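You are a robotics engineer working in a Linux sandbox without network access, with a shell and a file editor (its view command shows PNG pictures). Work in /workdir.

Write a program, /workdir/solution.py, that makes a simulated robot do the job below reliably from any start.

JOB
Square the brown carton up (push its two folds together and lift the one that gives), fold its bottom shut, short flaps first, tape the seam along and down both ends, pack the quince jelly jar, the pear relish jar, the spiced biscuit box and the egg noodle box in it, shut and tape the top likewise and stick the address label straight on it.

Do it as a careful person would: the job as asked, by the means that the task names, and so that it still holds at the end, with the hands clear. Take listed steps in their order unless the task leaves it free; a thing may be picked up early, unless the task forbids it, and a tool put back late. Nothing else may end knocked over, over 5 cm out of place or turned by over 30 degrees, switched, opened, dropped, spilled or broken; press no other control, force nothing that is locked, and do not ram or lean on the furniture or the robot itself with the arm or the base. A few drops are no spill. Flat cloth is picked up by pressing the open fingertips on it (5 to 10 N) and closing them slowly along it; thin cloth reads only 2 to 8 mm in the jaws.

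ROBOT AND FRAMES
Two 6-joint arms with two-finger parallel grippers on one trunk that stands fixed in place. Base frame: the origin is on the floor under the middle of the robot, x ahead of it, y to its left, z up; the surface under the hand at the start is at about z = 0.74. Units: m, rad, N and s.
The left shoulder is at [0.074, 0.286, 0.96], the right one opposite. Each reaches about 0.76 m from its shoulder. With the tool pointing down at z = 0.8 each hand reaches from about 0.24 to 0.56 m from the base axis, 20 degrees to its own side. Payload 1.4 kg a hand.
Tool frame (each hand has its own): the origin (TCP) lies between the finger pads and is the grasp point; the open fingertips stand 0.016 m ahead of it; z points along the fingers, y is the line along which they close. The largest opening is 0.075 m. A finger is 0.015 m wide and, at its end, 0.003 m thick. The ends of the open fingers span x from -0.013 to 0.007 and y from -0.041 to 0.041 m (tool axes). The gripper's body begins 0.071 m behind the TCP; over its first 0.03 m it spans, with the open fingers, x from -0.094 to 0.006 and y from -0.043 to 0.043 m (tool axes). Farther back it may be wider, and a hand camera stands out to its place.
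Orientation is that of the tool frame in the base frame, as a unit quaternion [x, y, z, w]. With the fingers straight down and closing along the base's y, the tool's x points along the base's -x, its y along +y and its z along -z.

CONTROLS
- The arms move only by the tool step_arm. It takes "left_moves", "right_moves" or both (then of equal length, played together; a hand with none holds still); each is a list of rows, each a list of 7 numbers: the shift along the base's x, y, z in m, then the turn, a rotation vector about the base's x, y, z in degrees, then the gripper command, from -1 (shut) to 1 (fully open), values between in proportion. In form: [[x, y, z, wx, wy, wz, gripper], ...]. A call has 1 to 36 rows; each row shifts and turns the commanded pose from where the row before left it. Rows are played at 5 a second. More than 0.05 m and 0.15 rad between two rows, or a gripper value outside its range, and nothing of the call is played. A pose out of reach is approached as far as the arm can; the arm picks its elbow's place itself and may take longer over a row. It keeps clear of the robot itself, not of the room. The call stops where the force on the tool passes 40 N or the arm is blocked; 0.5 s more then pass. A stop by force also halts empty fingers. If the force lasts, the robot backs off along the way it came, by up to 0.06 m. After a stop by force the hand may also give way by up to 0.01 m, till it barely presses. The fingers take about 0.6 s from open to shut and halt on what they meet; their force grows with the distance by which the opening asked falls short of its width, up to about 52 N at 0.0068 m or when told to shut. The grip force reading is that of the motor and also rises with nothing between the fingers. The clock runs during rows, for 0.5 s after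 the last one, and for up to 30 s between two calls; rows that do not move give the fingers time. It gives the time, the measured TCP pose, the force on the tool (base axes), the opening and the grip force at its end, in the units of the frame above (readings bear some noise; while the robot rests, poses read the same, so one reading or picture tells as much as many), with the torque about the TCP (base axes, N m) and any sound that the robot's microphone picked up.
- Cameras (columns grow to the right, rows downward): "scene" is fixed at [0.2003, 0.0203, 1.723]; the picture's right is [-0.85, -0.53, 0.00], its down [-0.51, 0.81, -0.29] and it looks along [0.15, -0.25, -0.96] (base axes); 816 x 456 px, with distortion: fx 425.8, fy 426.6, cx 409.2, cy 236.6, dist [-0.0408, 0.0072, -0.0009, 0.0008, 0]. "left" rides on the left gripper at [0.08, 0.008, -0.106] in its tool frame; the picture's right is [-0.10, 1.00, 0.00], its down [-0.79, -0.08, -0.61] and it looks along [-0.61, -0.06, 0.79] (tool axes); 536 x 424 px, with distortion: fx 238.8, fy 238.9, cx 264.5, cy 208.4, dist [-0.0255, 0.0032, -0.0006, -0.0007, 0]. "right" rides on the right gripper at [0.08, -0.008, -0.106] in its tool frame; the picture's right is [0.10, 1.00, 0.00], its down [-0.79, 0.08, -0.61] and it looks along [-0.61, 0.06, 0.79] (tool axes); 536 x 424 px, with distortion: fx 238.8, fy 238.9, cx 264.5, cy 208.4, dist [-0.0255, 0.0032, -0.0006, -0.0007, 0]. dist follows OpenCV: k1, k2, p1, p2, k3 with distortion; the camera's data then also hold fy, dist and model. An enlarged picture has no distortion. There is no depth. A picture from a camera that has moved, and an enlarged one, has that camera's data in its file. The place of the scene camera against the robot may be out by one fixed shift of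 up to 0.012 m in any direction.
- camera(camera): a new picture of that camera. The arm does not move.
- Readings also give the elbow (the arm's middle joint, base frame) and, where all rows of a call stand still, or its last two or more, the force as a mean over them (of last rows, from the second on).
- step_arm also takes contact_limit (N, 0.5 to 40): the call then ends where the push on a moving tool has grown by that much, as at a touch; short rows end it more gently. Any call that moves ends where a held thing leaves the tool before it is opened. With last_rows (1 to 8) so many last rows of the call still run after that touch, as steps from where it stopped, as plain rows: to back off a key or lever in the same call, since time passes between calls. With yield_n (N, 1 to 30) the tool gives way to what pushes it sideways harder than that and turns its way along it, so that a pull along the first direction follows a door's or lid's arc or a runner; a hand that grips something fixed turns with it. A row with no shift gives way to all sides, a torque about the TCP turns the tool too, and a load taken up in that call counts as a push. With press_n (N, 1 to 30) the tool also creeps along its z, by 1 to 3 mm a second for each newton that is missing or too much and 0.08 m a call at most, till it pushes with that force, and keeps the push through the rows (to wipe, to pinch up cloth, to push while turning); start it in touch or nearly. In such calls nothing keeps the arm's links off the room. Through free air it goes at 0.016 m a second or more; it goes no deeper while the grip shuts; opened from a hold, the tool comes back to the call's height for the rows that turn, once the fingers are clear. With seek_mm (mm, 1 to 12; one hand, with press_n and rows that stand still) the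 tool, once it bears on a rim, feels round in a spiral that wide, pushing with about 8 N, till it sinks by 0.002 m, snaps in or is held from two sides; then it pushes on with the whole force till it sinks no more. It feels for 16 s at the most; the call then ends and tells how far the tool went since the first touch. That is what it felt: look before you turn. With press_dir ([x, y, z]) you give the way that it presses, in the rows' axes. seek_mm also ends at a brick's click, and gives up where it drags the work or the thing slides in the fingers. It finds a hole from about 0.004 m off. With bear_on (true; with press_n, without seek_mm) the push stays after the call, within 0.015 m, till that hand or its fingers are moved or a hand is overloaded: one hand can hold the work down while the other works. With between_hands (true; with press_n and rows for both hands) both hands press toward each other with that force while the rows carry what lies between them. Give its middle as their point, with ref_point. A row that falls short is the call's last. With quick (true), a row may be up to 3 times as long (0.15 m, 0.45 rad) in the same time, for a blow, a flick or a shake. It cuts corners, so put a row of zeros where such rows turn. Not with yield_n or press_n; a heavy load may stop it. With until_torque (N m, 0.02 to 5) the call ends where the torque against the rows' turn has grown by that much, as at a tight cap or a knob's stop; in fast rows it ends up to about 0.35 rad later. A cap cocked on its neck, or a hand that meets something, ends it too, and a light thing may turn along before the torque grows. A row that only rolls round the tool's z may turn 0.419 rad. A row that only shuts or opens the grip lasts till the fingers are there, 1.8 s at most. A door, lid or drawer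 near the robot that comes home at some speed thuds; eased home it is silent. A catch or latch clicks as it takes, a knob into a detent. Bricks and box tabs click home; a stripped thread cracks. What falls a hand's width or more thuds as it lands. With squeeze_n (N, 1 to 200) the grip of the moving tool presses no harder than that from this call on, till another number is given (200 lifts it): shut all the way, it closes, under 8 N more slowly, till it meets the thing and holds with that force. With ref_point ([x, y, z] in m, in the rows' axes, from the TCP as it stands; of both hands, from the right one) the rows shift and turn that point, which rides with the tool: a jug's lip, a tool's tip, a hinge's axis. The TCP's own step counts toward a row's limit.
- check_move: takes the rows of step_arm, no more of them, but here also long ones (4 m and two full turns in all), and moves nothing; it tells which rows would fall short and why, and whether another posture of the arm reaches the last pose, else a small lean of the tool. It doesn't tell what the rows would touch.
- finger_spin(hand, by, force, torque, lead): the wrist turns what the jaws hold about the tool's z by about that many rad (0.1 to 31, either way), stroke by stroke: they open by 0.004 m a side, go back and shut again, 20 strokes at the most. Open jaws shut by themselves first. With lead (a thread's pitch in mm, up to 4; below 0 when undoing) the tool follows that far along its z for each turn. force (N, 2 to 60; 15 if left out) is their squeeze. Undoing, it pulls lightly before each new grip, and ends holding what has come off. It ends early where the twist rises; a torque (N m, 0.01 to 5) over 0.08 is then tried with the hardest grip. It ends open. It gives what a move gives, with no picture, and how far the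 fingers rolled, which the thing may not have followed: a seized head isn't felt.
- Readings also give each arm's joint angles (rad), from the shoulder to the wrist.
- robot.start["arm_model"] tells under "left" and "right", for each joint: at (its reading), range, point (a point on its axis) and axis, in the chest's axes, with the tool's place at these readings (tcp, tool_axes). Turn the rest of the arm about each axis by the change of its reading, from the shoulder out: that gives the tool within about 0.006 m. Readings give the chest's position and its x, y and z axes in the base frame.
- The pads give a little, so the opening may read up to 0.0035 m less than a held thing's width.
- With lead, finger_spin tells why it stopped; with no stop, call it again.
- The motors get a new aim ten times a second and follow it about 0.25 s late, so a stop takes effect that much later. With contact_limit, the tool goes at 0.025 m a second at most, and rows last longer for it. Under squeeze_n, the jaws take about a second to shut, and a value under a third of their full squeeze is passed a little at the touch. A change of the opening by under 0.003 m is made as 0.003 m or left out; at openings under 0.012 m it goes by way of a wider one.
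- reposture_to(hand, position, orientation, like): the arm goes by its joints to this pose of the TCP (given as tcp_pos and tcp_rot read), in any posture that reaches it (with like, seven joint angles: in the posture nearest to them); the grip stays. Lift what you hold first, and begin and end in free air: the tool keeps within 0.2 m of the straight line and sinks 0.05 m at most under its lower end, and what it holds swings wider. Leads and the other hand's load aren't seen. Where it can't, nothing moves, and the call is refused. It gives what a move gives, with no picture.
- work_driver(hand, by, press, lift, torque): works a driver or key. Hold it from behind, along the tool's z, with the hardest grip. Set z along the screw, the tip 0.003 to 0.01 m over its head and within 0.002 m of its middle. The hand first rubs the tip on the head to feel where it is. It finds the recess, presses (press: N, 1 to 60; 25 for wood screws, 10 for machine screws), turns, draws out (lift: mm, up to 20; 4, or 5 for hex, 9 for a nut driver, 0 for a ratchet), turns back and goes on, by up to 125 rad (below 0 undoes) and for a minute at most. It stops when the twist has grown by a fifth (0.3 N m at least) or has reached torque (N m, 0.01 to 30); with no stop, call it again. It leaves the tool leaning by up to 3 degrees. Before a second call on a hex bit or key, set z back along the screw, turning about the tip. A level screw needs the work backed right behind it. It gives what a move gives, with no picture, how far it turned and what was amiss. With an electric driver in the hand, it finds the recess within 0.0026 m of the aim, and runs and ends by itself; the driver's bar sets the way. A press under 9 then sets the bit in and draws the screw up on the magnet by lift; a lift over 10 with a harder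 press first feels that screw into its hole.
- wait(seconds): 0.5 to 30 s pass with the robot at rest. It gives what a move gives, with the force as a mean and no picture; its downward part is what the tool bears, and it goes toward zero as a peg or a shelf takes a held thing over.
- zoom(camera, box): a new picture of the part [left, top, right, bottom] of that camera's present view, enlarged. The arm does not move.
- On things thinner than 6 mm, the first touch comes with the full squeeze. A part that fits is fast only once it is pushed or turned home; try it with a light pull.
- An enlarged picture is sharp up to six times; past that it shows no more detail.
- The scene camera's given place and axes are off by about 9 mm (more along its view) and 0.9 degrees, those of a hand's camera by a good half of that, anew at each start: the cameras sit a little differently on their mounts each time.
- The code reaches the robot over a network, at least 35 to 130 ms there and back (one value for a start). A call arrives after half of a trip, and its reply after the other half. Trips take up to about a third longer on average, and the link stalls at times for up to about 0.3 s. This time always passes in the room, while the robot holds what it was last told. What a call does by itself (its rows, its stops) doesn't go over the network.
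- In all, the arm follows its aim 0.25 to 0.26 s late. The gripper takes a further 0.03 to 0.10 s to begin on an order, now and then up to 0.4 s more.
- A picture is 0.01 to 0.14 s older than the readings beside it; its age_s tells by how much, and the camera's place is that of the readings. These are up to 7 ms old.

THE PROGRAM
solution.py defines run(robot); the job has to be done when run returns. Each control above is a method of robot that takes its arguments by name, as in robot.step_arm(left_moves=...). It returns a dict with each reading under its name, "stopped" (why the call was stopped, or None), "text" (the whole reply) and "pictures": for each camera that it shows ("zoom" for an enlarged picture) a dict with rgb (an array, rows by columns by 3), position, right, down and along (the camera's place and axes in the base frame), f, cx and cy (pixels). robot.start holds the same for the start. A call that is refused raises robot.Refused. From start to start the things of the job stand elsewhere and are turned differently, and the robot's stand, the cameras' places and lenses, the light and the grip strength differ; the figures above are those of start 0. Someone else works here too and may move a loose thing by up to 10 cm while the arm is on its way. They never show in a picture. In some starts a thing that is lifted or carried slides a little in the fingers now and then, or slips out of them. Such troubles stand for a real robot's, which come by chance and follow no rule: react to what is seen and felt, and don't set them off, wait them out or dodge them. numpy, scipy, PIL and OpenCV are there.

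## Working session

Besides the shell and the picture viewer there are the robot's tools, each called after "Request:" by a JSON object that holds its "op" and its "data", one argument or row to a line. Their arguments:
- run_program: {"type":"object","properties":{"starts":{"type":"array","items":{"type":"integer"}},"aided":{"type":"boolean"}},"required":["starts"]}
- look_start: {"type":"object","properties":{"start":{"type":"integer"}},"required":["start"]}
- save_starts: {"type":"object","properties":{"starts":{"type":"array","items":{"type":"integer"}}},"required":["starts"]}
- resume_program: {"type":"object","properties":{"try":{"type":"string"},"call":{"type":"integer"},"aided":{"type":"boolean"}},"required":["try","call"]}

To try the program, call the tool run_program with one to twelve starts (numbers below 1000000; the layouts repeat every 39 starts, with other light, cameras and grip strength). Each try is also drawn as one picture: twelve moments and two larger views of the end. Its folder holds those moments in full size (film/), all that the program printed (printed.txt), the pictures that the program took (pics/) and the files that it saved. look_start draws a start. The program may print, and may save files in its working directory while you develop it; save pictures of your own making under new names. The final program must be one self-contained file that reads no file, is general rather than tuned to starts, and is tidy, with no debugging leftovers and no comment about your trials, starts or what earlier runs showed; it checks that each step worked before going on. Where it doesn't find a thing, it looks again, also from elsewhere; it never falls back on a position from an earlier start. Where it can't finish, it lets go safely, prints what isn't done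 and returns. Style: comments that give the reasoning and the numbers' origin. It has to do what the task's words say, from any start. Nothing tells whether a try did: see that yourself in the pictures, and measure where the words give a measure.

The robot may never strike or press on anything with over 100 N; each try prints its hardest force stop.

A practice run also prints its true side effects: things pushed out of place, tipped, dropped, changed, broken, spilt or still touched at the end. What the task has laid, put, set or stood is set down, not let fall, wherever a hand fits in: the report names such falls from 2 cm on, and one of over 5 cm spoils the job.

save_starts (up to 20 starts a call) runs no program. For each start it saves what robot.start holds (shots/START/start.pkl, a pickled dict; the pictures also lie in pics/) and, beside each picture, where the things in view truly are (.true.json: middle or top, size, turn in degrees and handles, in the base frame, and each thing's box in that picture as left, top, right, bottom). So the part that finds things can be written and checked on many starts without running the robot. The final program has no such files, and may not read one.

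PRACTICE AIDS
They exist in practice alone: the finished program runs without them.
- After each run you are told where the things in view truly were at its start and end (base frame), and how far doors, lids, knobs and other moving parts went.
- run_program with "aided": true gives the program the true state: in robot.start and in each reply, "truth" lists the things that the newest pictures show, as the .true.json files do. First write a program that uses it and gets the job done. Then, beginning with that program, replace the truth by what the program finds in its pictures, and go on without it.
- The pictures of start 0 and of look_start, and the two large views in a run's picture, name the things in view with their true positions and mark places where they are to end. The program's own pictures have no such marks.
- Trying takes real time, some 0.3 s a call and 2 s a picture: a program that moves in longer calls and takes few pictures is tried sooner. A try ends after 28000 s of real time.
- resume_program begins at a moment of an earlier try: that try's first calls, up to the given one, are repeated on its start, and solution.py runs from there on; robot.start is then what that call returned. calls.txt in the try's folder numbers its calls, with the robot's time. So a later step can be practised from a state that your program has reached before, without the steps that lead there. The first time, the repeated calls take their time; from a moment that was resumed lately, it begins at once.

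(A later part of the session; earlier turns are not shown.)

```bash
cd /workdir && cp /tmp/final_057.py solution.py && cmp solution.py runs/057_start200/solution.py && echo same && wc -l solution.py src/*.py && diff -r src /tmp/src_057 && echo srcsame; cp /tmp/final_057.py /workdir/final_057.py.keep
```

```text
same
  2888 solution.py
   178 src/a_math.py
   265 src/b_rig.py
   187 src/c_calib.py
   183 src/d_space.py
   164 src/dev0.py
    58 src/dev1.py
   217 src/e_sight.py
   208 src/f_things.py
   290 src/g_shop.py
   167 src/h_square.py
   341 src/i_flaps.py
   391 src/j_tape.py
   209 src/k_pack.py
   182 src/l_label.py
    99 src/m_job.py
   183 src/z_dev.py
  6210 total
srcsame
```

```bash
cd /workdir && cat src/k_pack.py && cat src/m_job.py
```

```text
# ---------------------------------------------------------------- packing
# The hand fits between the flaps only with its jaws closing along the carton's length, near the
# middle, and with the fingers' straight edges toward a long wall. So the goods go in two rows of
# two, each against a long wall, and the carton stands endwise to the right arm, whose wrist can
# then face either wall.

class Slot:
    """How a good is packed: its size along the carton and across it, its place (x, and the side
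    of y), the turns of the hand that grip it so, and how far from its middle it is held."""

    def __init__(self, size, x, side, yaws, squeeze, toward=0.0):
        self.width, self.squeeze = size[0], squeeze
        self.frame = Pose((x, side * (WIDE - size[1] / 2 - 0.004), 0.006 - DEEP), rot(Z, -90 * side))
        # Any lower, and the hand's camera would meet a flap. The lean centres the hand's body between the flaps.
        hold = Pose((-toward, 0, 0.058), lean(0, 6))
        self.grips = [Pose(R=rot(Z, yaw)) @ hold for yaw in yaws]
        self.tool = self.frame @ hold


# Light boxes are spoilt by a hard grip.
SLOTS = [Slot((0.048, 0.075), -0.037, 1, (0, 180), 10, 0.012), Slot((0.06, 0.048), -0.033, -1, (90, 270), 10),
         *(Slot((0.05, 0.055), 0.038, side, range(0, 360, 20), 20) for side in (1, -1))]


def pack_place(shop):
    work = work_place(shop).p
    place = vec(max(0.39, shop.front(work[1]) + 0.095), max(work[1] - 0.06, min(work[1], -0.25)), TABLE)
    return level(*place[:2], bearing(shop.right, place) + 180, TABLE)


def reach_stations(pose, width):
    return [(pose, min(WIDEST, width + 0.026)), (pose @ Pose(-0.055 * Z), WIDEST), (pose + 0.06 * Z, width)]


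def packable(shop, good, slot, pose):
    """The score and the grip with which the right hand can take a good from a pose, pointing straight down."""
    return shop.rank(shop.right, [(grip, reach_stations(pose @ grip, slot.width)) for grip in slot.grips], shop.all(good), False)


def free_spot(shop, good):
    """The frame on the table or the parts board that is the clearest of all else, in both hands' reach."""
    spots = np.array([[x, y, BOARD + 0.03, 0.0] for x in np.arange(0.24, 0.5, 0.01) for y in np.arange(-0.2, 0.14, 0.01)])
    on_board = shop.board.shapes[0].beyond(shop.board.pose.inv() @ spots[:, :3])[:, :2].max(1)
    margins = [0.44 - np.linalg.norm(spots[:, :2] - (0.06, -0.3), axis=1), 0.56 - np.linalg.norm(spots[:, :2] - (0.06, 0.3), axis=1),
               3 * (np.abs(on_board + 0.005) - 0.03), spots[:, 0] - shop.front(0) - 0.04]
    margins += [shape.gaps(spots) - 0.055 for shape in shop.room(good, shop.board, shop.gun_board)]
    margins += [shape.gaps(spots) - 0.09 for shape in shop.carton.shapes]
    best = np.min(margins, 0).argmax()
    return level(*spots[best, :2], good.place[2], BOARD if on_board[best] < 0 else TABLE)


def free_places(shop, good, slot):
    """Poses on the free spot from which a good can be packed."""
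    spot = free_spot(shop, good)
    places = [spot @ Pose(R=rot(Z, turned)) for turned in range(-90, 91, 30)]
    scores = [packable(shop, good, slot, place)[0] for place in places]
    return [place for place, score in zip(places, scores) if score >= min(0.8, max(scores) - 0.1)]


def relay(shop, good, slot, least):
    """Bring a good nearer with a leaning hand, as the right one has to point straight down to pack it.
    False if no way of doing so scores more than least."""
    places, size, plans = free_places(shop, good, slot), 2 * good.parts[0].half, []
    for twist, arm in itertools.product((0, 12, -12, 24, -24) if good.period else (0,), shop.rig.arms):
        options, pose = [], good.pose @ Pose(R=rot(Z, twist))
        for yaw in range(0, 360, 90 if good.period else 15):
            width = size[0] if yaw % 180 else size[1]
            for tilt in (0, 15, 30, 40, 50, -15, -30) if width < 0.065 - 0.0005 * abs(twist) else ():
                grip = Pose((0, 0, good.size[2] - 0.014), lean(yaw, tilt))
                options += [((arm, grip, width, twist, place), reach_stations(pose @ grip, width) + reach_stations(place @ grip, width))
                            for place in places]
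        score, key = shop.rank(arm, options, shop.all(good), False)
        plans.append((min(score, 0.8) - 0.02 * len(plans), key))
    score, key = max(plans, key=lambda plan: plan[0])
    SCORES.append(('relay', score)); log('relay', good.name, round(score, 2), key and (key[0].name, key[1].R[:, 2].round(2), key[3]))
    if score <= least:
        return False
    arm, grip, width, twist, place = key
    shop.park(shop.other(arm))
    if pick_up(shop, arm, good, grip, width, slot.squeeze, 0.06, twist):
        set_down(shop, arm, place)
    shop.park(shop.left)
    return True


def right_up(shop, good, slot, least):
    """Give a toppled good a quarter turn upward. Where no hand can, it is first laid down in a better way.
    False if no way of doing either scores more than least."""
    (length, width, height), spot, plans = good.size, free_spot(shop, good), []
    raised = at_point(length / 2 * Z, rot(Y, -90), height / 2 * Z)
    ends = [Pose(R=rot(Z, yaw)) for yaw in range(0, 360, good.period)]  # a box may be raised by either end
    for arm, end in itertools.product(shop.rig.arms, ends):
        grips = [end @ Pose((0.004, 0, height / 2 + 0.005), lean(180, tilt, roll)) for tilt in range(-45, 76, 15) for roll in (0, 180)]
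        grips = [grip for grip in grips if shop.rank(arm, [(grip, reach_stations(good.pose @ grip, width))], shop.all(good), False)[0] > least]
        turned = [level(*spot.p[:2], yaw, spot.p[2]) for yaw in range(0, 360, 30)]
        handy = [level(*spot.p[:2], bearing(arm, spot.p) + 180 + yaw, spot.p[2]) for yaw in (0, 30, -30, 60, -60)]
        for enough, places, turn_up in ((0.9, turned, raised), (0.2, handy[:3], Pose()), (0.1, handy[3:], Pose())):
            score, key = shop.rank(arm, [((arm, grip, place, turn_up @ end), reach_stations(good.pose @ grip, width)
                                          + reach_stations(place @ turn_up @ end @ grip, width))
                                         for grip in grips for place in places], shop.all(good), False)
            plans += [(min(score, enough), turn_up is raised, key)] if score > least else []
    if not plans:
        return False
    _, rises, (arm, grip, place, turn_up) = max(plans, key=lambda plan: plan[0])
    log('right_up', good.name, _, rises, arm.name, grip.R[:, 2].round(2))
    shop.park(shop.other(arm))
    if pick_up(shop, arm, good, grip, width, slot.squeeze, 0.06):
        set_down(shop, arm, place @ turn_up)
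        if rises:
            good.rest([size[2] for size, *_ in good.ways].index(length))
            good.pose, good.floor = place @ Pose(R=rot(Z, 90 * (good.size[1] != width))), place.p[2]
    shop.park(shop.left)
    return True


def put_in(shop, slot, grip):
    """Lower the held good into the carton clear of the flaps, take it to its wall, and set it down there."""
    rig, right = shop.rig, shop.right

    def hand(height, off_wall=0.0, tilt=0.0):
        rim = shop.carton.pose
        pose = rim @ slot.tool @ Pose(-slid * X) + height * Z + off_wall * (rim.R @ slot.frame.R[:, 0])
        return pose.turned(rot(rim.R[:, 1], tilt), pose.p - 0.03 * Z)

    def sinks(pose):
        """One that stops short has come down on a neighbour."""
        rig.move(right, pose, step=0.008)
        return right.pose.p[2] < pose.p[2] + 0.016

    slid = 0.0
    # High up, the wrist cannot point straight down.
    tilt = shop.choose(right, [(tilt, [(hand(0.18, 0.018, tilt), 0)]) for tilt in (0, 8, 16)])
    shop.go(right, hand(0.18, 0.018, tilt))
    check_load(right)
    shop.see_held(right)
    slid = np.clip((right.hold.p - grip.inv().p)[0] / 2, -0.005, 0.005)
    shop.see_carton(near=2, far=2)
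    rig.move(right, hand(0.18, 0.018, tilt), step=0.015)
    for nudge in (0, 0.004, 0.008):
        outward = nudge * shop.carton.pose.R @ unit(np.sign(slot.frame.p) * (1, 1, 0))
        rig.move(right, hand(0.1, 0.012), hand(0.078) + outward, step=0.012)
        rig.settle(right)
        if sinks(hand(0.035) + outward) and sinks(hand(0) + outward):
            break
        shop.note("short")
        rig.move(right, hand(0.085), step=0.012)
        shop.see_carton(near=2, far=2)
    else:
        raise Trouble(f"{right.load.name} does not go into the carton")
    shop.note("in")
    check_load(right)
    right.carry(None)
    rig.move(right, right.target - 0.002 * Z, rows=3)
    right.grip = right.width
    rig.move(right, right.target, grip=right.width + 0.009, rows=5)
    shop.note("left")
    rig.move(right, hand(0.07), hand(0.135, 0.004), step=0.015)


def pack_next(shop):
    """Pack the good that is easiest to take; its place is then free for those out of reach or toppled."""
    right, waiting = shop.right, [(good, slot) for good, slot in zip(shop.goods, SLOTS) if good.pose]
    for _ in range(8 if waiting else 0):
        waiting.sort(key=lambda each: norm(each[0].pose.p[:2] - (0.06, -0.3)))
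        score, grip, good, slot = max(((*packable(shop, good, slot, good.pose), good, slot) for good, slot in waiting if not good.way),
                                      key=lambda option: option[0], default=(0, None, None, None))
        log('direct', good and good.name, round(score, 2))
        if score >= 0.4:
            if pick_up(shop, right, good, grip, slot.width, slot.squeeze, 0.06):
                return put_in(shop, slot, grip)
        # Brushing a neighbour is the last resort.
        elif not any((right_up if good.way else relay)(shop, good, slot, least) for least in (0.05, -0.55) for good, slot in waiting):
            break
    if waiting:
        raise Trouble("the goods are not all packed")


def find_dropped(shop, good):
    """Look from all sides where a good has come to rest, and on which face."""
    before, others, found = good.place, shop.all(good), []
    arm = shop.left if before[1] > -0.15 else shop.right
    *_, views = shop.viewpoints(good.pose.p, [arm])
    shop.park(arm)
    for way, good.floor in itertools.product(range(len(good.ways)), (BOARD, TABLE)):
        good.rest(way)
        fit = good.seek(views, others, before, 0.5)
        if fit and fit.quality > SEEN and shop.floor_under(fit.values) == good.floor:
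            found.append((fit.quality + 0.03 * (way == 0), way, good.floor, fit))
    log('DROPPED', [(round(f[0], 2), f[1], f[3].values.round(3)) for f in found])
    if not found:
        raise Trouble(f"{good.name} is not to be seen")
    _, way, good.floor, fit = max(found, key=lambda each: each[0])
    good.rest(way)
    good.put(fit)
    good.dropped = False


def find_goods(shop):
    for good in sorted((good for good in shop.goods if good.pose), key=lambda good: good.dropped):
        try:
            if not good.dropped:
                shop.find(good, shop.left)
        except Trouble:
            good.dropped = True  # or knocked over by one that was
        if good.dropped:
            find_dropped(shop, good)
    shop.park(shop.left)


# ---------------------------------------------------------------- the job
# Every step starts from the state that it finds, so one that breaks off is simply begun again
# once the hands are clear and the things have been looked at.

def stand_to_fold(shop):
    stand_up(shop, work_place(shop))


def stand_to_pack(shop):
    stand_up(shop, pack_place(shop))


def park_both(shop):
    for arm in shop.rig.arms:
        shop.park(arm)


FOLDING = [start_folds, fold_shut]
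TAPING = [tape_seam, tape_end, change_ends, tape_end, lay_gun_down]
JOB = [("find the things", [Shop.survey]),
       ("square the carton up", [open_carton, stand_to_fold, square_up]),
       ("fold its bottom shut", FOLDING),
       ("tape its bottom", TAPING),
       ("turn it over", [lay_over, stand_to_pack]),
       ("pack the goods", [find_goods] + [pack_next] * len(SLOTS)),
       ("fold its top shut", FOLDING),
       ("tape its top", TAPING),
       ("put the tape gun back", [return_gun]),
       ("stick the label on", [take_label, lay_label, press_label]),
       ("take the hands away", [park_both])]
ATTEMPTS = 6


def clear_hands(shop):
    """Stop pressing, let go of flaps, draw both hands back, and put down what they carry."""
    rig = shop.rig
    # The jaws get a second to show if they still hold their load.
    with contextlib.suppress(Stopped):
        rig.play({arm: [arm.q] * 5 for arm in rig.arms},
                 grips={arm: min(WIDEST, arm.width + 0.014) for arm in rig.arms if not arm.load})
    for arm in rig.arms:
        arm.pinch = None
        if lost_load(arm):
            thing, fell = arm.load, arm.pose @ arm.hold
            thing.pose = level(*fell.p[:2], heading(fell.R[:, 0]), thing.floor)
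            arm.carry(None)
            thing.dropped = True
            if thing in shop.goods and (np.abs(shop.carton.pose.inv() @ fell.p) < (LONG, WIDE, 9)).all():
                print(f"{thing.name} has fallen into the carton")
                thing.pose = None
    for arm in sorted(rig.arms, key=lambda arm: -arm.pose.p[2]):
        shop.back_off(arm)
    for arm in sorted(rig.arms, key=lambda arm: bool(arm.load)):
        if arm.load and arm.source:
            set_down(shop, arm, arm.source)
        shop.park(arm)


def take_stock(shop):
    """Look at all that a trouble may have changed."""
    if shop.carton:
        free = [arm for arm in shop.rig.arms if not arm.load]
        skew = 0.01 if shop.carton.floored else 5
        shop.see_carton(*free, guesses=shop.maybe, shift=0.015, skew=skew, **dict.fromkeys(SIDES, 6))
        if free:
            shop.face(free[0], shop.carton.pose.p, 0.2)
        shop.see_carton(*free, guesses=[shop.carton, *(guess.but(pose=shop.carton.pose) for guess in shop.maybe
                                                       if guess.lying == shop.carton.lying)], skew=skew, **dict.fromkeys(SIDES, 6))
        find_goods(shop)
        park_both(shop)


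def carry_out(shop, step):
    """Do a step, again if need be; True if it has worked."""
    shop.maybe, shop.shunned = [], []
    for attempt in range(ATTEMPTS):
        try:
            if attempt:
                clear_hands(shop)
                take_stock(shop)
            step(shop)
            return True
        except Exception as trouble:  # a Trouble, a refused call, or a state that the step has no answer to
            print(f"{step.__name__}: {trouble}")
            shop.shunned += [(arm, arm.q) for arm in shop.rig.arms if isinstance(trouble, Stopped)]
            troubled(shop)
    return False


def run(robot):
    shop = Shop(robot)
    for number, (_, job_steps) in enumerate(JOB):
        if not all(carry_out(shop, step) for step in job_steps):
            print("Not done:", "; ".join(name for name, _ in JOB[number:]))
            carry_out(shop, clear_hands)
            return
    print("The job is done.")
```

```bash
cd /workdir && cat src/j_tape.py
```

```text
# ---------------------------------------------------------------- picking up and setting down

def lost_load(arm):
    return arm.load and abs(arm.width - arm.girth) > 0.006


def check_load(arm):
    if lost_load(arm):
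        raise Trouble(f"{arm.load.name} has slipped")


def pick_up(shop, arm, thing, grip, width, squeeze, lift, twist=0):
    """Take a thing that is so wide by a grip (the tool's pose in its frame); False if it has to be tried anew.

    The hand may come turned by twist about the upright, as the jaws turn a light thing square to them."""
    rig, opening = shop.rig, min(WIDEST, width + 0.026)

    def hand(back=0.0):
        return thing.pose @ Pose(R=rot(Z, twist)) @ grip @ Pose(-back * Z)

    shop.go(arm, hand(0.055), grip=opening)
    if not shop.find(thing, arm):
        return False
    if norm(arm.pose.p - hand().p) > 0.07:
        shop.go(arm, hand(0.055))
    rig.move(arm, hand(0.03), step=0.015)
    rig.settle(arm)
    rig.move(arm, hand(), step=0.01)
    rig.settle(arm)
    # Shut at full speed, a finger that meets the thing first would strike it.
    rig.move(arm, arm.target, grip=width - 0.004, rows=7, squeeze_n=squeeze)
    rig.move(arm, arm.target, grip=0, rows=3)
    shop.note("grip", thing.pose.p)
    if abs(arm.width - width) < 0.006:
        # The jaws centre it and turn it square to them; the hand's other errors stay.
        arm.carry(thing, grip.inv() + (arm.pose.inv() @ hand().p) * (1, 0, 1))
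        arm.source, arm.girth, thing.pose = hand() @ grip.inv(), arm.width, None
        rig.move(arm, arm.target, rows=2)
        rig.move(arm, arm.target + lift * Z, step=0.012)
        check_load(arm)
        return True
    rig.move(arm, arm.target, grip=opening, rows=5)
    rig.move(arm, arm.target @ Pose(-0.055 * Z), step=0.015)
    shop.find(thing, arm)
    return False


def set_down(shop, arm, pose, above=0.05):
    """Lower the held thing onto its place, let that take the weight, and let go."""
    rig, thing, tool = shop.rig, arm.load, pose @ arm.hold.inv()
    shop.go(arm, tool + above * Z)
    check_load(arm)
    rig.settle(arm)
    rig.move(arm, tool + 0.01 * Z, step=0.015)
    rig.move(arm, tool, step=0.004)
    arm.carry(None)
    thing.pose, thing.floor = pose, pose.p[2]
    rig.play({arm: [arm.goal] * 3})
    arm.grip = arm.width - 0.004
    shop.note("down", thing.pose.p)
    rig.move(arm, tool, grip=min(WIDEST, arm.width + 0.024), rows=7)
    rig.move(arm, tool @ Pose(-0.055 * Z), step=0.015)


# ---------------------------------------------------------------- the tape gun
# Only with the tool's x toward the roller can the wrist lean the gun as far as the work needs.
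# The wrist does not roll far enough to take it so as it lies, so it is turned on its board first.

HANDLE = 0.024
WORKING = Pose((-0.057, -0.0175, 0.027), axes(-Z, x=X))
TURNING = [Pose((-0.08, -0.0175, 0.027), rot(Y, -tilt) @ axes(-Z, x=-X)) for tilt in (0, 15, 30)]


def grasp_stations(pose, grip):
    return [(pose @ grip, 0.05), (pose @ grip @ Pose(-0.055 * Z), 0.05), (pose @ grip + 0.03 * Z, 0.05)]


def swing_gun(shop):
    """A gun that has fallen out of reach is swung about its heavy roll, till its handle points at the robot."""
    right, gun = shop.right, shop.gun
    hub = gun.pose @ vec(*HUB, 0)
    by = float(np.clip(wrap(bearing(right, hub) - gun.place[2]), -60, 60))

    def hand(R, share, gap=0.0):
        frame, side = gun.pose.turned(rot(Z, by * share), hub), math.copysign(1, by)
        return at_point(frame @ vec(-0.125, side * (HANDLE / 2 + 0.005 + gap) - 0.0175, 0.02), R, TIP)

    leans = (lean(bearing(right, hub) + azimuth, tilt, roll) for azimuth in (-40, 0, 40) for tilt in (10, 25, 40, 50) for roll in (-90, 0, 90))
    R = shop.choose(right, [(R, [(hand(R, 0, 0.015), 0, *gun.shapes), (hand(R, 0, 0.015) + 0.05 * Z, 0), (hand(R, 1), 0)]) for R in leans],
                    shop.all(gun, shop.gun_board))
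    shop.go(right, hand(R, 0, 0.015) + 0.05 * Z, grip=0)
    shop.rig.move(right, hand(R, 0, 0.015), *(hand(R, share) for share in np.linspace(0, 1, 7)), hand(R, 1, 0.02), step=0.008)
    shop.rig.move(right, right.target + 0.06 * Z)
    gun.pose = gun.pose.turned(rot(Z, 0.8 * by), hub)
    shop.find(gun, right)


def shift_gun(shop, places, then=()):
    """Lay the gun on the best of the places, where the grips then will be within reach."""
    right, gun, boxes = shop.right, shop.gun, shop.all(shop.gun, shop.gun_board)
    grips = [grip for grip in [*TURNING, WORKING] if shop.rank(right, [(grip, grasp_stations(gun.pose, grip))], boxes)[0] > 0]
    if not grips:
        return swing_gun(shop)
    grip, place = shop.choose(right, [((grip, place), grasp_stations(gun.pose, grip) + [station for each in (grip, *then)
                                                                                      for station in grasp_stations(place, each)])
                                      for grip in grips for place in places], boxes)
    if pick_up(shop, right, gun, grip, HANDLE, 200, 0.025):
        set_down(shop, right, place, 0.025)


def take_gun(shop):
    right, gun, board = shop.right, shop.gun, shop.gun_board.pose
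    if right.load:
        return
    shop.find(gun, right)
    shop.gun_home = shop.gun_home or gun.pose
    for _ in range(6):
        if gun.floor < BOARD or min(right.room(inverse(1, pose)) for pose, _ in grasp_stations(gun.pose, WORKING)) < 0.05:
            shift_gun(shop, [level(*(board @ (along * Y))[:2], yaw, BOARD) @ Pose(-vec(*HUB, 0))
                             for yaw in range(20, 76, 5) for along in (-0.06, -0.03, 0, 0.03, 0.06)], [WORKING])
        elif pick_up(shop, right, gun, WORKING, HANDLE, 200, 0.07):
            return
    raise Trouble("the right hand does not get hold of the tape gun")


def lay_gun_down(shop):
    if shop.right.load:
        set_down(shop, shop.right, shop.right.source)


def return_gun(shop):
    for _ in range(4):
        shop.find(shop.gun, shop.right)
        off = shop.gun_home.inv() @ shop.gun.pose
        if norm(off.p) < 0.02 and abs(heading(off.R[:, 0])) < 12:
            return
        shift_gun(shop, [shop.gun_home])
    raise Trouble("the tape gun is not back in its place")


# ---------------------------------------------------------------- taping
# A station of the roller is its x and z in the rim's frame, how far the gun leans from level
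# toward the right, and the force along x and z. Tape sticks where the roller presses with 3 N
# or more; it rips as it comes off the roll, and snaps on the blade as the gun is lifted away.

ON_TOP, ON_END = SHEET / 2 + 0.01, LONG + SHEET + 0.01
TOP_LEAN, END_LEAN = 60, 116


def gun_hand(shop, x, z, tilt):
    return shop.carton.pose @ Pose((x, 0, z), rot(Y, tilt) @ rot(X, 90)) @ Pose(-ROLLER) @ shop.right.hold.inv()


def roll(shop, *stations):
    """Take the roller from the first station through the others; True if tape came off."""
    right, rows = shop.right, []
    for start, end in zip(np.array(stations), np.array(stations[1:])):
        count = max(2, (np.abs(end - start) / (0.008, 0.008, 5, 2, 2)).max())
        rows += [start + share * (end - start) for share in steps(0, 1, 1 / count)]
    shop.rig.play({right: [right.solve(gun_hand(shop, *row[:3])) for row in rows]},
                  {right: [(right.hold @ ROLLER, shop.carton.pose.R @ vec(row[3], 0, row[4])) for row in rows]})
    log('ROLL', np.round(stations[-1], 3), (shop.carton.pose.inv() @ (right.pose @ right.hold @ ROLLER)).round(3), (right.felt(right.hold @ ROLLER) @ shop.carton.pose.R).round(1))
    return "rip" in shop.rig.heard


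def bring_gun(shop, x, z, tilt):
    """Hold the roller at a station, and look how the gun lies in the jaws."""
    shop.go(shop.right, gun_hand(shop, x, z, tilt))
    check_load(shop.right)
    shop.see_held(shop.right)
    shop.rig.move(shop.right, gun_hand(shop, x, z, tilt), rows=2)
    shop.rig.settle(shop.right)


def cut(shop, x, tilt):
    roll(shop, (x, ON_TOP, tilt, 0, -7), (x, ON_TOP, tilt, 0, 0), (x, ON_TOP + 0.02, tilt, 0, 0))
    shop.rig.move(shop.right, gun_hand(shop, x, 0.08, tilt), gun_hand(shop, x + 0.12, 0.11, tilt), step=0.016)


def tape_seam(shop):
    """Roll tape along the seam; the left hand makes way once the roller holds the flaps down."""
    rig, left = shop.rig, shop.left
    start, end = LONG - 0.009, 0.006 - LONG
    shop.maybe = sprung_states(shop.carton)
    take_gun(shop)
    if not left.force:
        hold_longs(shop)
    bring_gun(shop, start, ON_TOP + 0.02, TOP_LEAN)
    roll(shop, (start, ON_TOP + 0.02, TOP_LEAN, 0, 0), (start, ON_TOP, TOP_LEAN, 0, 0), (start, ON_TOP, TOP_LEAN, 0, -8),
         (0.04, ON_TOP, TOP_LEAN, 0, -8))
    rig.move(left, left.target, force=-2 * Z, rows=3)
    rig.move(left, left.target + 0.015 * Z, left.target + 0.03 * Z - 0.12 * shop.carton.pose.R[:, 0], rows=3)
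    shop.park(left)
    taped = roll(shop, (0.04, ON_TOP, TOP_LEAN, 0, -8), (end, ON_TOP, TOP_LEAN - 15, 0, -7))
    cut(shop, end, TOP_LEAN - 15)
    shop.go(shop.right, gun_hand(shop, ON_END + 0.04, 0.03, END_LEAN))
    shop.note("seam")
    if not taped:
        raise Trouble("no tape came off along the seam")
    for turned in (0, 45):
        shop.face(left, shop.carton.pose @ (-LONG / 2 * X), 0.16, turned)
        if seen_flat(shop):
            return
    raise Trouble("the tape does not hold the long flaps flat")


def brace(shop):
    """Straddle the upper left edge: one finger holds the carton down, the other backs its end wall."""
    rig, left, rim = shop.rig, shop.left, shop.carton.pose
    options = []
    for tilt in (35, 45, 55, 62):
        for sign in (1, -1):
            for askew in (0, 10, 20):
                R = rot(Z, askew) @ axes(X * sin(tilt) - Z * cos(tilt), x=sign * Y)
                pose = rim @ at_point(vec(0.02 * cos(tilt) - LONG - SHEET, 0, SHEET / 2 - 0.02 * sin(tilt)), R, TIP)
                options.append((pose, [(pose, 0.04, *shop.carton.shapes), (pose @ BACK, 0.04)]))
    pose = shop.choose(left, options)
    shop.go(left, pose @ BACK, grip=0.04)
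    if shop.carton_moved():
        return brace(shop)
    rig.move(left, pose + 0.008 * Z - 0.008 * rim.R[:, 0], step=0.012)
    rig.settle(left)
    rig.move(left, pose - 0.003 * rim.R[:, 0], force=-2 * Z, rows=4)
    rig.move(left, pose, force=-7 * Z + 1.5 * rim.R[:, 0], rows=4)


def tape_end(shop):
    """Roll tape up the right end wall, and on over the seam's tape."""
    rig, left = shop.rig, shop.left
    low, high, start = -0.048, -0.008, LONG - 0.007
    turn_to_work(shop)
    take_gun(shop)
    shop.go(shop.right, gun_hand(shop, ON_END + 0.04, 0.03, END_LEAN))
    brace(shop)
    shop.see_carton()
    bring_gun(shop, ON_END + 0.015, low, END_LEAN)
    taped = [roll(shop, (ON_END + 0.015, low, END_LEAN, 0, 0), (ON_END, low, END_LEAN, -2, 0))]
    rig.play({left: [left.goal]}, {left: (TIP, -7 * Z + 3.5 * shop.carton.pose.R[:, 0])})
    taped += [roll(shop, (ON_END, low, END_LEAN, -2, 0), (ON_END, low, END_LEAN, -5.5, 0))]
    taped += [roll(shop, (ON_END, a, END_LEAN, -5.5, 0), (ON_END, b, END_LEAN, -5.5, 0))
              for a, b in itertools.pairwise(np.linspace(low, high, 5))]
    shop.note("wall")
    roll(shop, (ON_END, high, END_LEAN, -5.5, 0), (ON_END, high, END_LEAN, -2, 0))
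    rig.play({left: [left.goal]}, {left: (TIP, -7 * Z)})
    roll(shop, (ON_END, high, END_LEAN, -2, 0), (ON_END + 0.008, high, END_LEAN, 0, 0), (ON_END + 0.006, ON_TOP + 0.012, END_LEAN - 15, 0, 0),
         (start, ON_TOP + 0.014, TOP_LEAN, 0, 0))
    shop.see_carton()
    roll(shop, (start, ON_TOP + 0.014, TOP_LEAN, 0, 0), (start, ON_TOP, TOP_LEAN, 0, 0), (start, ON_TOP, TOP_LEAN, 0, -7),
         (0.05, ON_TOP, TOP_LEAN, 0, -7))
    cut(shop, 0.05, TOP_LEAN)
    rig.move(left, left.target, rows=3)
    let_go(shop, left, 0.05)
    shop.note("end")
    if sum(taped) < 2:
        raise Trouble("the tape has not stuck to the end wall")


# ---------------------------------------------------------------- turning the carton with both hands

def choose_both(shop, options, stations):
    """The best option for each hand, where stations(arm, option) lists their stations side by side."""
    left, right = shop.rig.arms
    keys = {right: shop.choose(right, [(key, stations(right, key)) for key in options(right)], mate=False)}
    mates = [shop.mate(left, pose, width) for pose, width, *_ in stations(right, keys[right])]
    return keys | {left: shop.choose(left, [(key, stations(left, key)) for key in options(left)], mate=mates)}


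def swivel(shop, wall, by):
    """Clamp the shut carton between a fingertip of each hand, and slide it onto the work place, turned
    clockwise by so much. wall is the direction, in the carton's own axes, of the right hand's side."""
    rig, deep = shop.rig, SHEET + (WIDE if wall % 180 else LONG)
    # Set off by 10 degrees, the squeeze does most of the turning, and the slippery fingers still do not slide.
    offset = 0.18 * deep * np.clip(by / 30, -1, 1)

    def state(share):
        start = shop.carton.pose
        return shop.carton.but(pose=Pose(start.p + share * (work_place(shop).p - start.p) * (1, 1, 0), rot(Z, -by * share) @ start.R))

    def inward(arm, share):
        return -arm.side * state(share).pose.R @ rot(Z, wall) @ X

    def hand(arm, key, share, gap=0.0):
        frame = state(share).pose @ Pose(R=rot(Z, wall))
        R = rot(Z, heading(frame.R[:, 0]) * key[1]) @ key[0]
        return at_point(frame @ vec(arm.side * (deep + gap), -arm.side * offset, -0.016), R, foremost(R, inward(arm, share)))

    def options(arm):
        return [(lean(arm.side * azimuth, tilt, roll), follows) for azimuth in range(0, 121, 30)
                for tilt in ((30, 45, 60) if arm is shop.left else (2, 8, 15, 25))
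                for roll in range(-180, 180, 30) for follows in (0, 0.5, 1)]

    states = [(share, gap, state(share).shapes) for share, gap in ((0, 0), (1, 0), (0.33, 0), (0.67, 0), (0, 0.012), (1, 0.012))]
    keys = choose_both(shop, options, lambda arm, key: [(hand(arm, key, share, gap), 0, *shapes) for share, gap, shapes in states])
    shop.go_both(lambda arm: hand(arm, keys[arm], 0, 0.012), 0)
    if shop.carton_moved():
        return
    shop.maybe = [state(share) for share in (1, 0.8, 0.6, 0.4, 0.2, 0)]
    rig.settle(*rig.arms)
    rig.play({arm: arm.line(hand(arm, keys[arm], 0), rows=5) for arm in rig.arms})
    rows = [(0, squeeze) for squeeze in (1, 2, 3, 4.5, 4.5)] + [(share, 4.5) for share in steps(0, 1, 4 / max(40, by))]
    rows += [(1, squeeze) for squeeze in (4.5, 4.5, 4.5, 3, 1.5, 0)]
    rig.play({arm: [arm.solve(hand(arm, keys[arm], share)) for share, _ in rows] for arm in rig.arms},
             {arm: [(TIP, squeeze * inward(arm, share)) for share, squeeze in rows] for arm in rig.arms})
    shop.note("swivelled")
    rig.play({arm: arm.line(hand(arm, keys[arm], 1, 0.012), rows=3) for arm in rig.arms})
    for arm in rig.arms:
        shop.back_off(arm)
    shop.see_carton(guesses=shop.maybe, shift=0.012)
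    shop.maybe = []


def turn_to_work(shop, beyond=0):
    """Swivel the shut carton till it stands on the work place, or turned clockwise beyond that."""
    for tries in range(6):
        off = work_place(shop).inv() @ shop.carton.pose
        to_go = wrap(heading(off.R[:, 0]) + beyond - 135) + 135
        if abs(to_go) < 7 + tries and norm(off.p[:2]) < 0.02 + 0.005 * tries:
            return
        lay_gun_down(shop)
        # The right hand can bear on a wall that faces between straight ahead and 120 degrees to the right.
        spare = {wall: wrap(heading(shop.carton.pose.R[:, 0]) + wall) + 120 for wall in (0, 90, 180, 270)}
        # The fingers slip along the walls, so a mere shift needs the walls that lie across it.
        across = {wall: abs(off.p @ off.R @ rot(Z, wall) @ X) * (abs(to_go) < 15) for wall in spare}
        wall = min((wall for wall in spare if -5 < spare[wall] < 130 + min(0, to_go)),
                   key=lambda wall: (max(0, to_go - spare[wall]), -across[wall], spare[wall]))
        swivel(shop, wall, min(to_go, spare[wall]))
    raise Trouble("the carton does not turn")


def change_ends(shop):
    """Count the other end as the right one, which is the only one that the gun can reach."""
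    shop.carton = shop.carton.but(pose=shop.carton.pose @ Pose(R=rot(Z, 180)))


def lay_over(shop):
    """Clamp the standing carton by its ends, and lay it on its far wall with the open end toward the robot.

    Each hand is open and bears with the pad of its outer finger, as the fingers' backs are slippery.
    They hold it toward the wall that has to come up, so that its own weight helps it over."""
    rig, pivot, place = shop.rig, vec(0, -0.032, -0.045), work_place(shop)

    def state(share):
        R = shop.carton.pose.toward(lying.pose, share).R
        moving = shop.carton.but(pose=at_point((1 - share) * (shop.carton.pose @ pivot) + share * (lying.pose @ pivot), R, pivot))
        return moving.but(pose=moving.pose + (TABLE - moving.lowest + 0.006 * sin(180 * share) ** 0.5) * Z)

    def hand(arm, key, share, gap=0.0):
        frame, (R, follows) = frames[share], key
        R = frame.R @ rot(X, max(0, 90 * share - follows)) @ R
        pad = vec(0, np.sign(arm.side * R[:, 1] @ frame.R[:, 0]) * WIDEST / 2, TIP[2])
        return at_point(frame @ (pivot + arm.side * (LONG + SHEET + gap) * X), R, pad)

    def both(shares, gap, squeeze, press=0):
        rig.play({arm: arm.line(*(hand(arm, keys[arm], share, gap) for share in shares)) for arm in rig.arms},
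                 {arm: (TIP, -arm.side * squeeze * place.R[:, 0] - press * Z) for arm in rig.arms})

    def options(arm):
        # At these slants the inner finger stays 1 cm or more off the near wall.
        return [(rot(X, raised) @ axes(-arm.side * X * cos(slant) - Z * sin(slant), x=sign * Y), follows)
                for slant, raised in ((30, 55), (30, 70), (38, 60), (38, 75), (45, 70), (45, 85)) for sign in (1, -1) for follows in (55, 70)]

    if shop.carton.floored:
        return
    lying = shop.carton.but(pose=place @ Pose(0.075 * Y, rot(X, -90)))
    lying = lying.but(pose=lying.pose + (TABLE - lying.lowest) * Z)
    shop.maybe = [Carton(lying.pose @ Pose(-DEEP * Z, rot(X, 180)), -lying.skew, floored=True), shop.carton]
    shares = np.linspace(0, 1, 21)
    for _ in range(4):
        frames = {share: state(share).pose for share in shares}
        states = [(share, gap, state(share).shapes) for share, gap in ((0, 0.02), (1, 0.02), *((share, 0) for share in shares[::5]))]
        keys = choose_both(shop, options, lambda arm, key: [(hand(arm, key, share, gap), WIDEST, *shapes) for share, gap, shapes in states])
        shop.go_both(lambda arm: hand(arm, keys[arm], 0, 0.02), WIDEST)
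        if not shop.carton_moved():
            break
    rig.settle(*rig.arms)
    for gap in (0.005, 0):
        both([0] * 3, gap, 0)
    both([0] * 4, 0, 6)
    shop.note("clamped")
    for k in range(1, 21, 4):  # in stages, for the carton to follow
        both(shares[k:k + 4], 0, 6)
    both([1] * 3, 0, 6, 1.5)
    shop.note("laid")
    both([1] * 3, 0, 0)
    both([1] * 3, 0.02, 0)
    shop.carton = shop.maybe[0]
    shop.park(shop.left)
    if not shop.see_carton(shop.right, guesses=shop.maybe, shift=0.012).floored:
        raise Trouble("the carton has not gone over")
```

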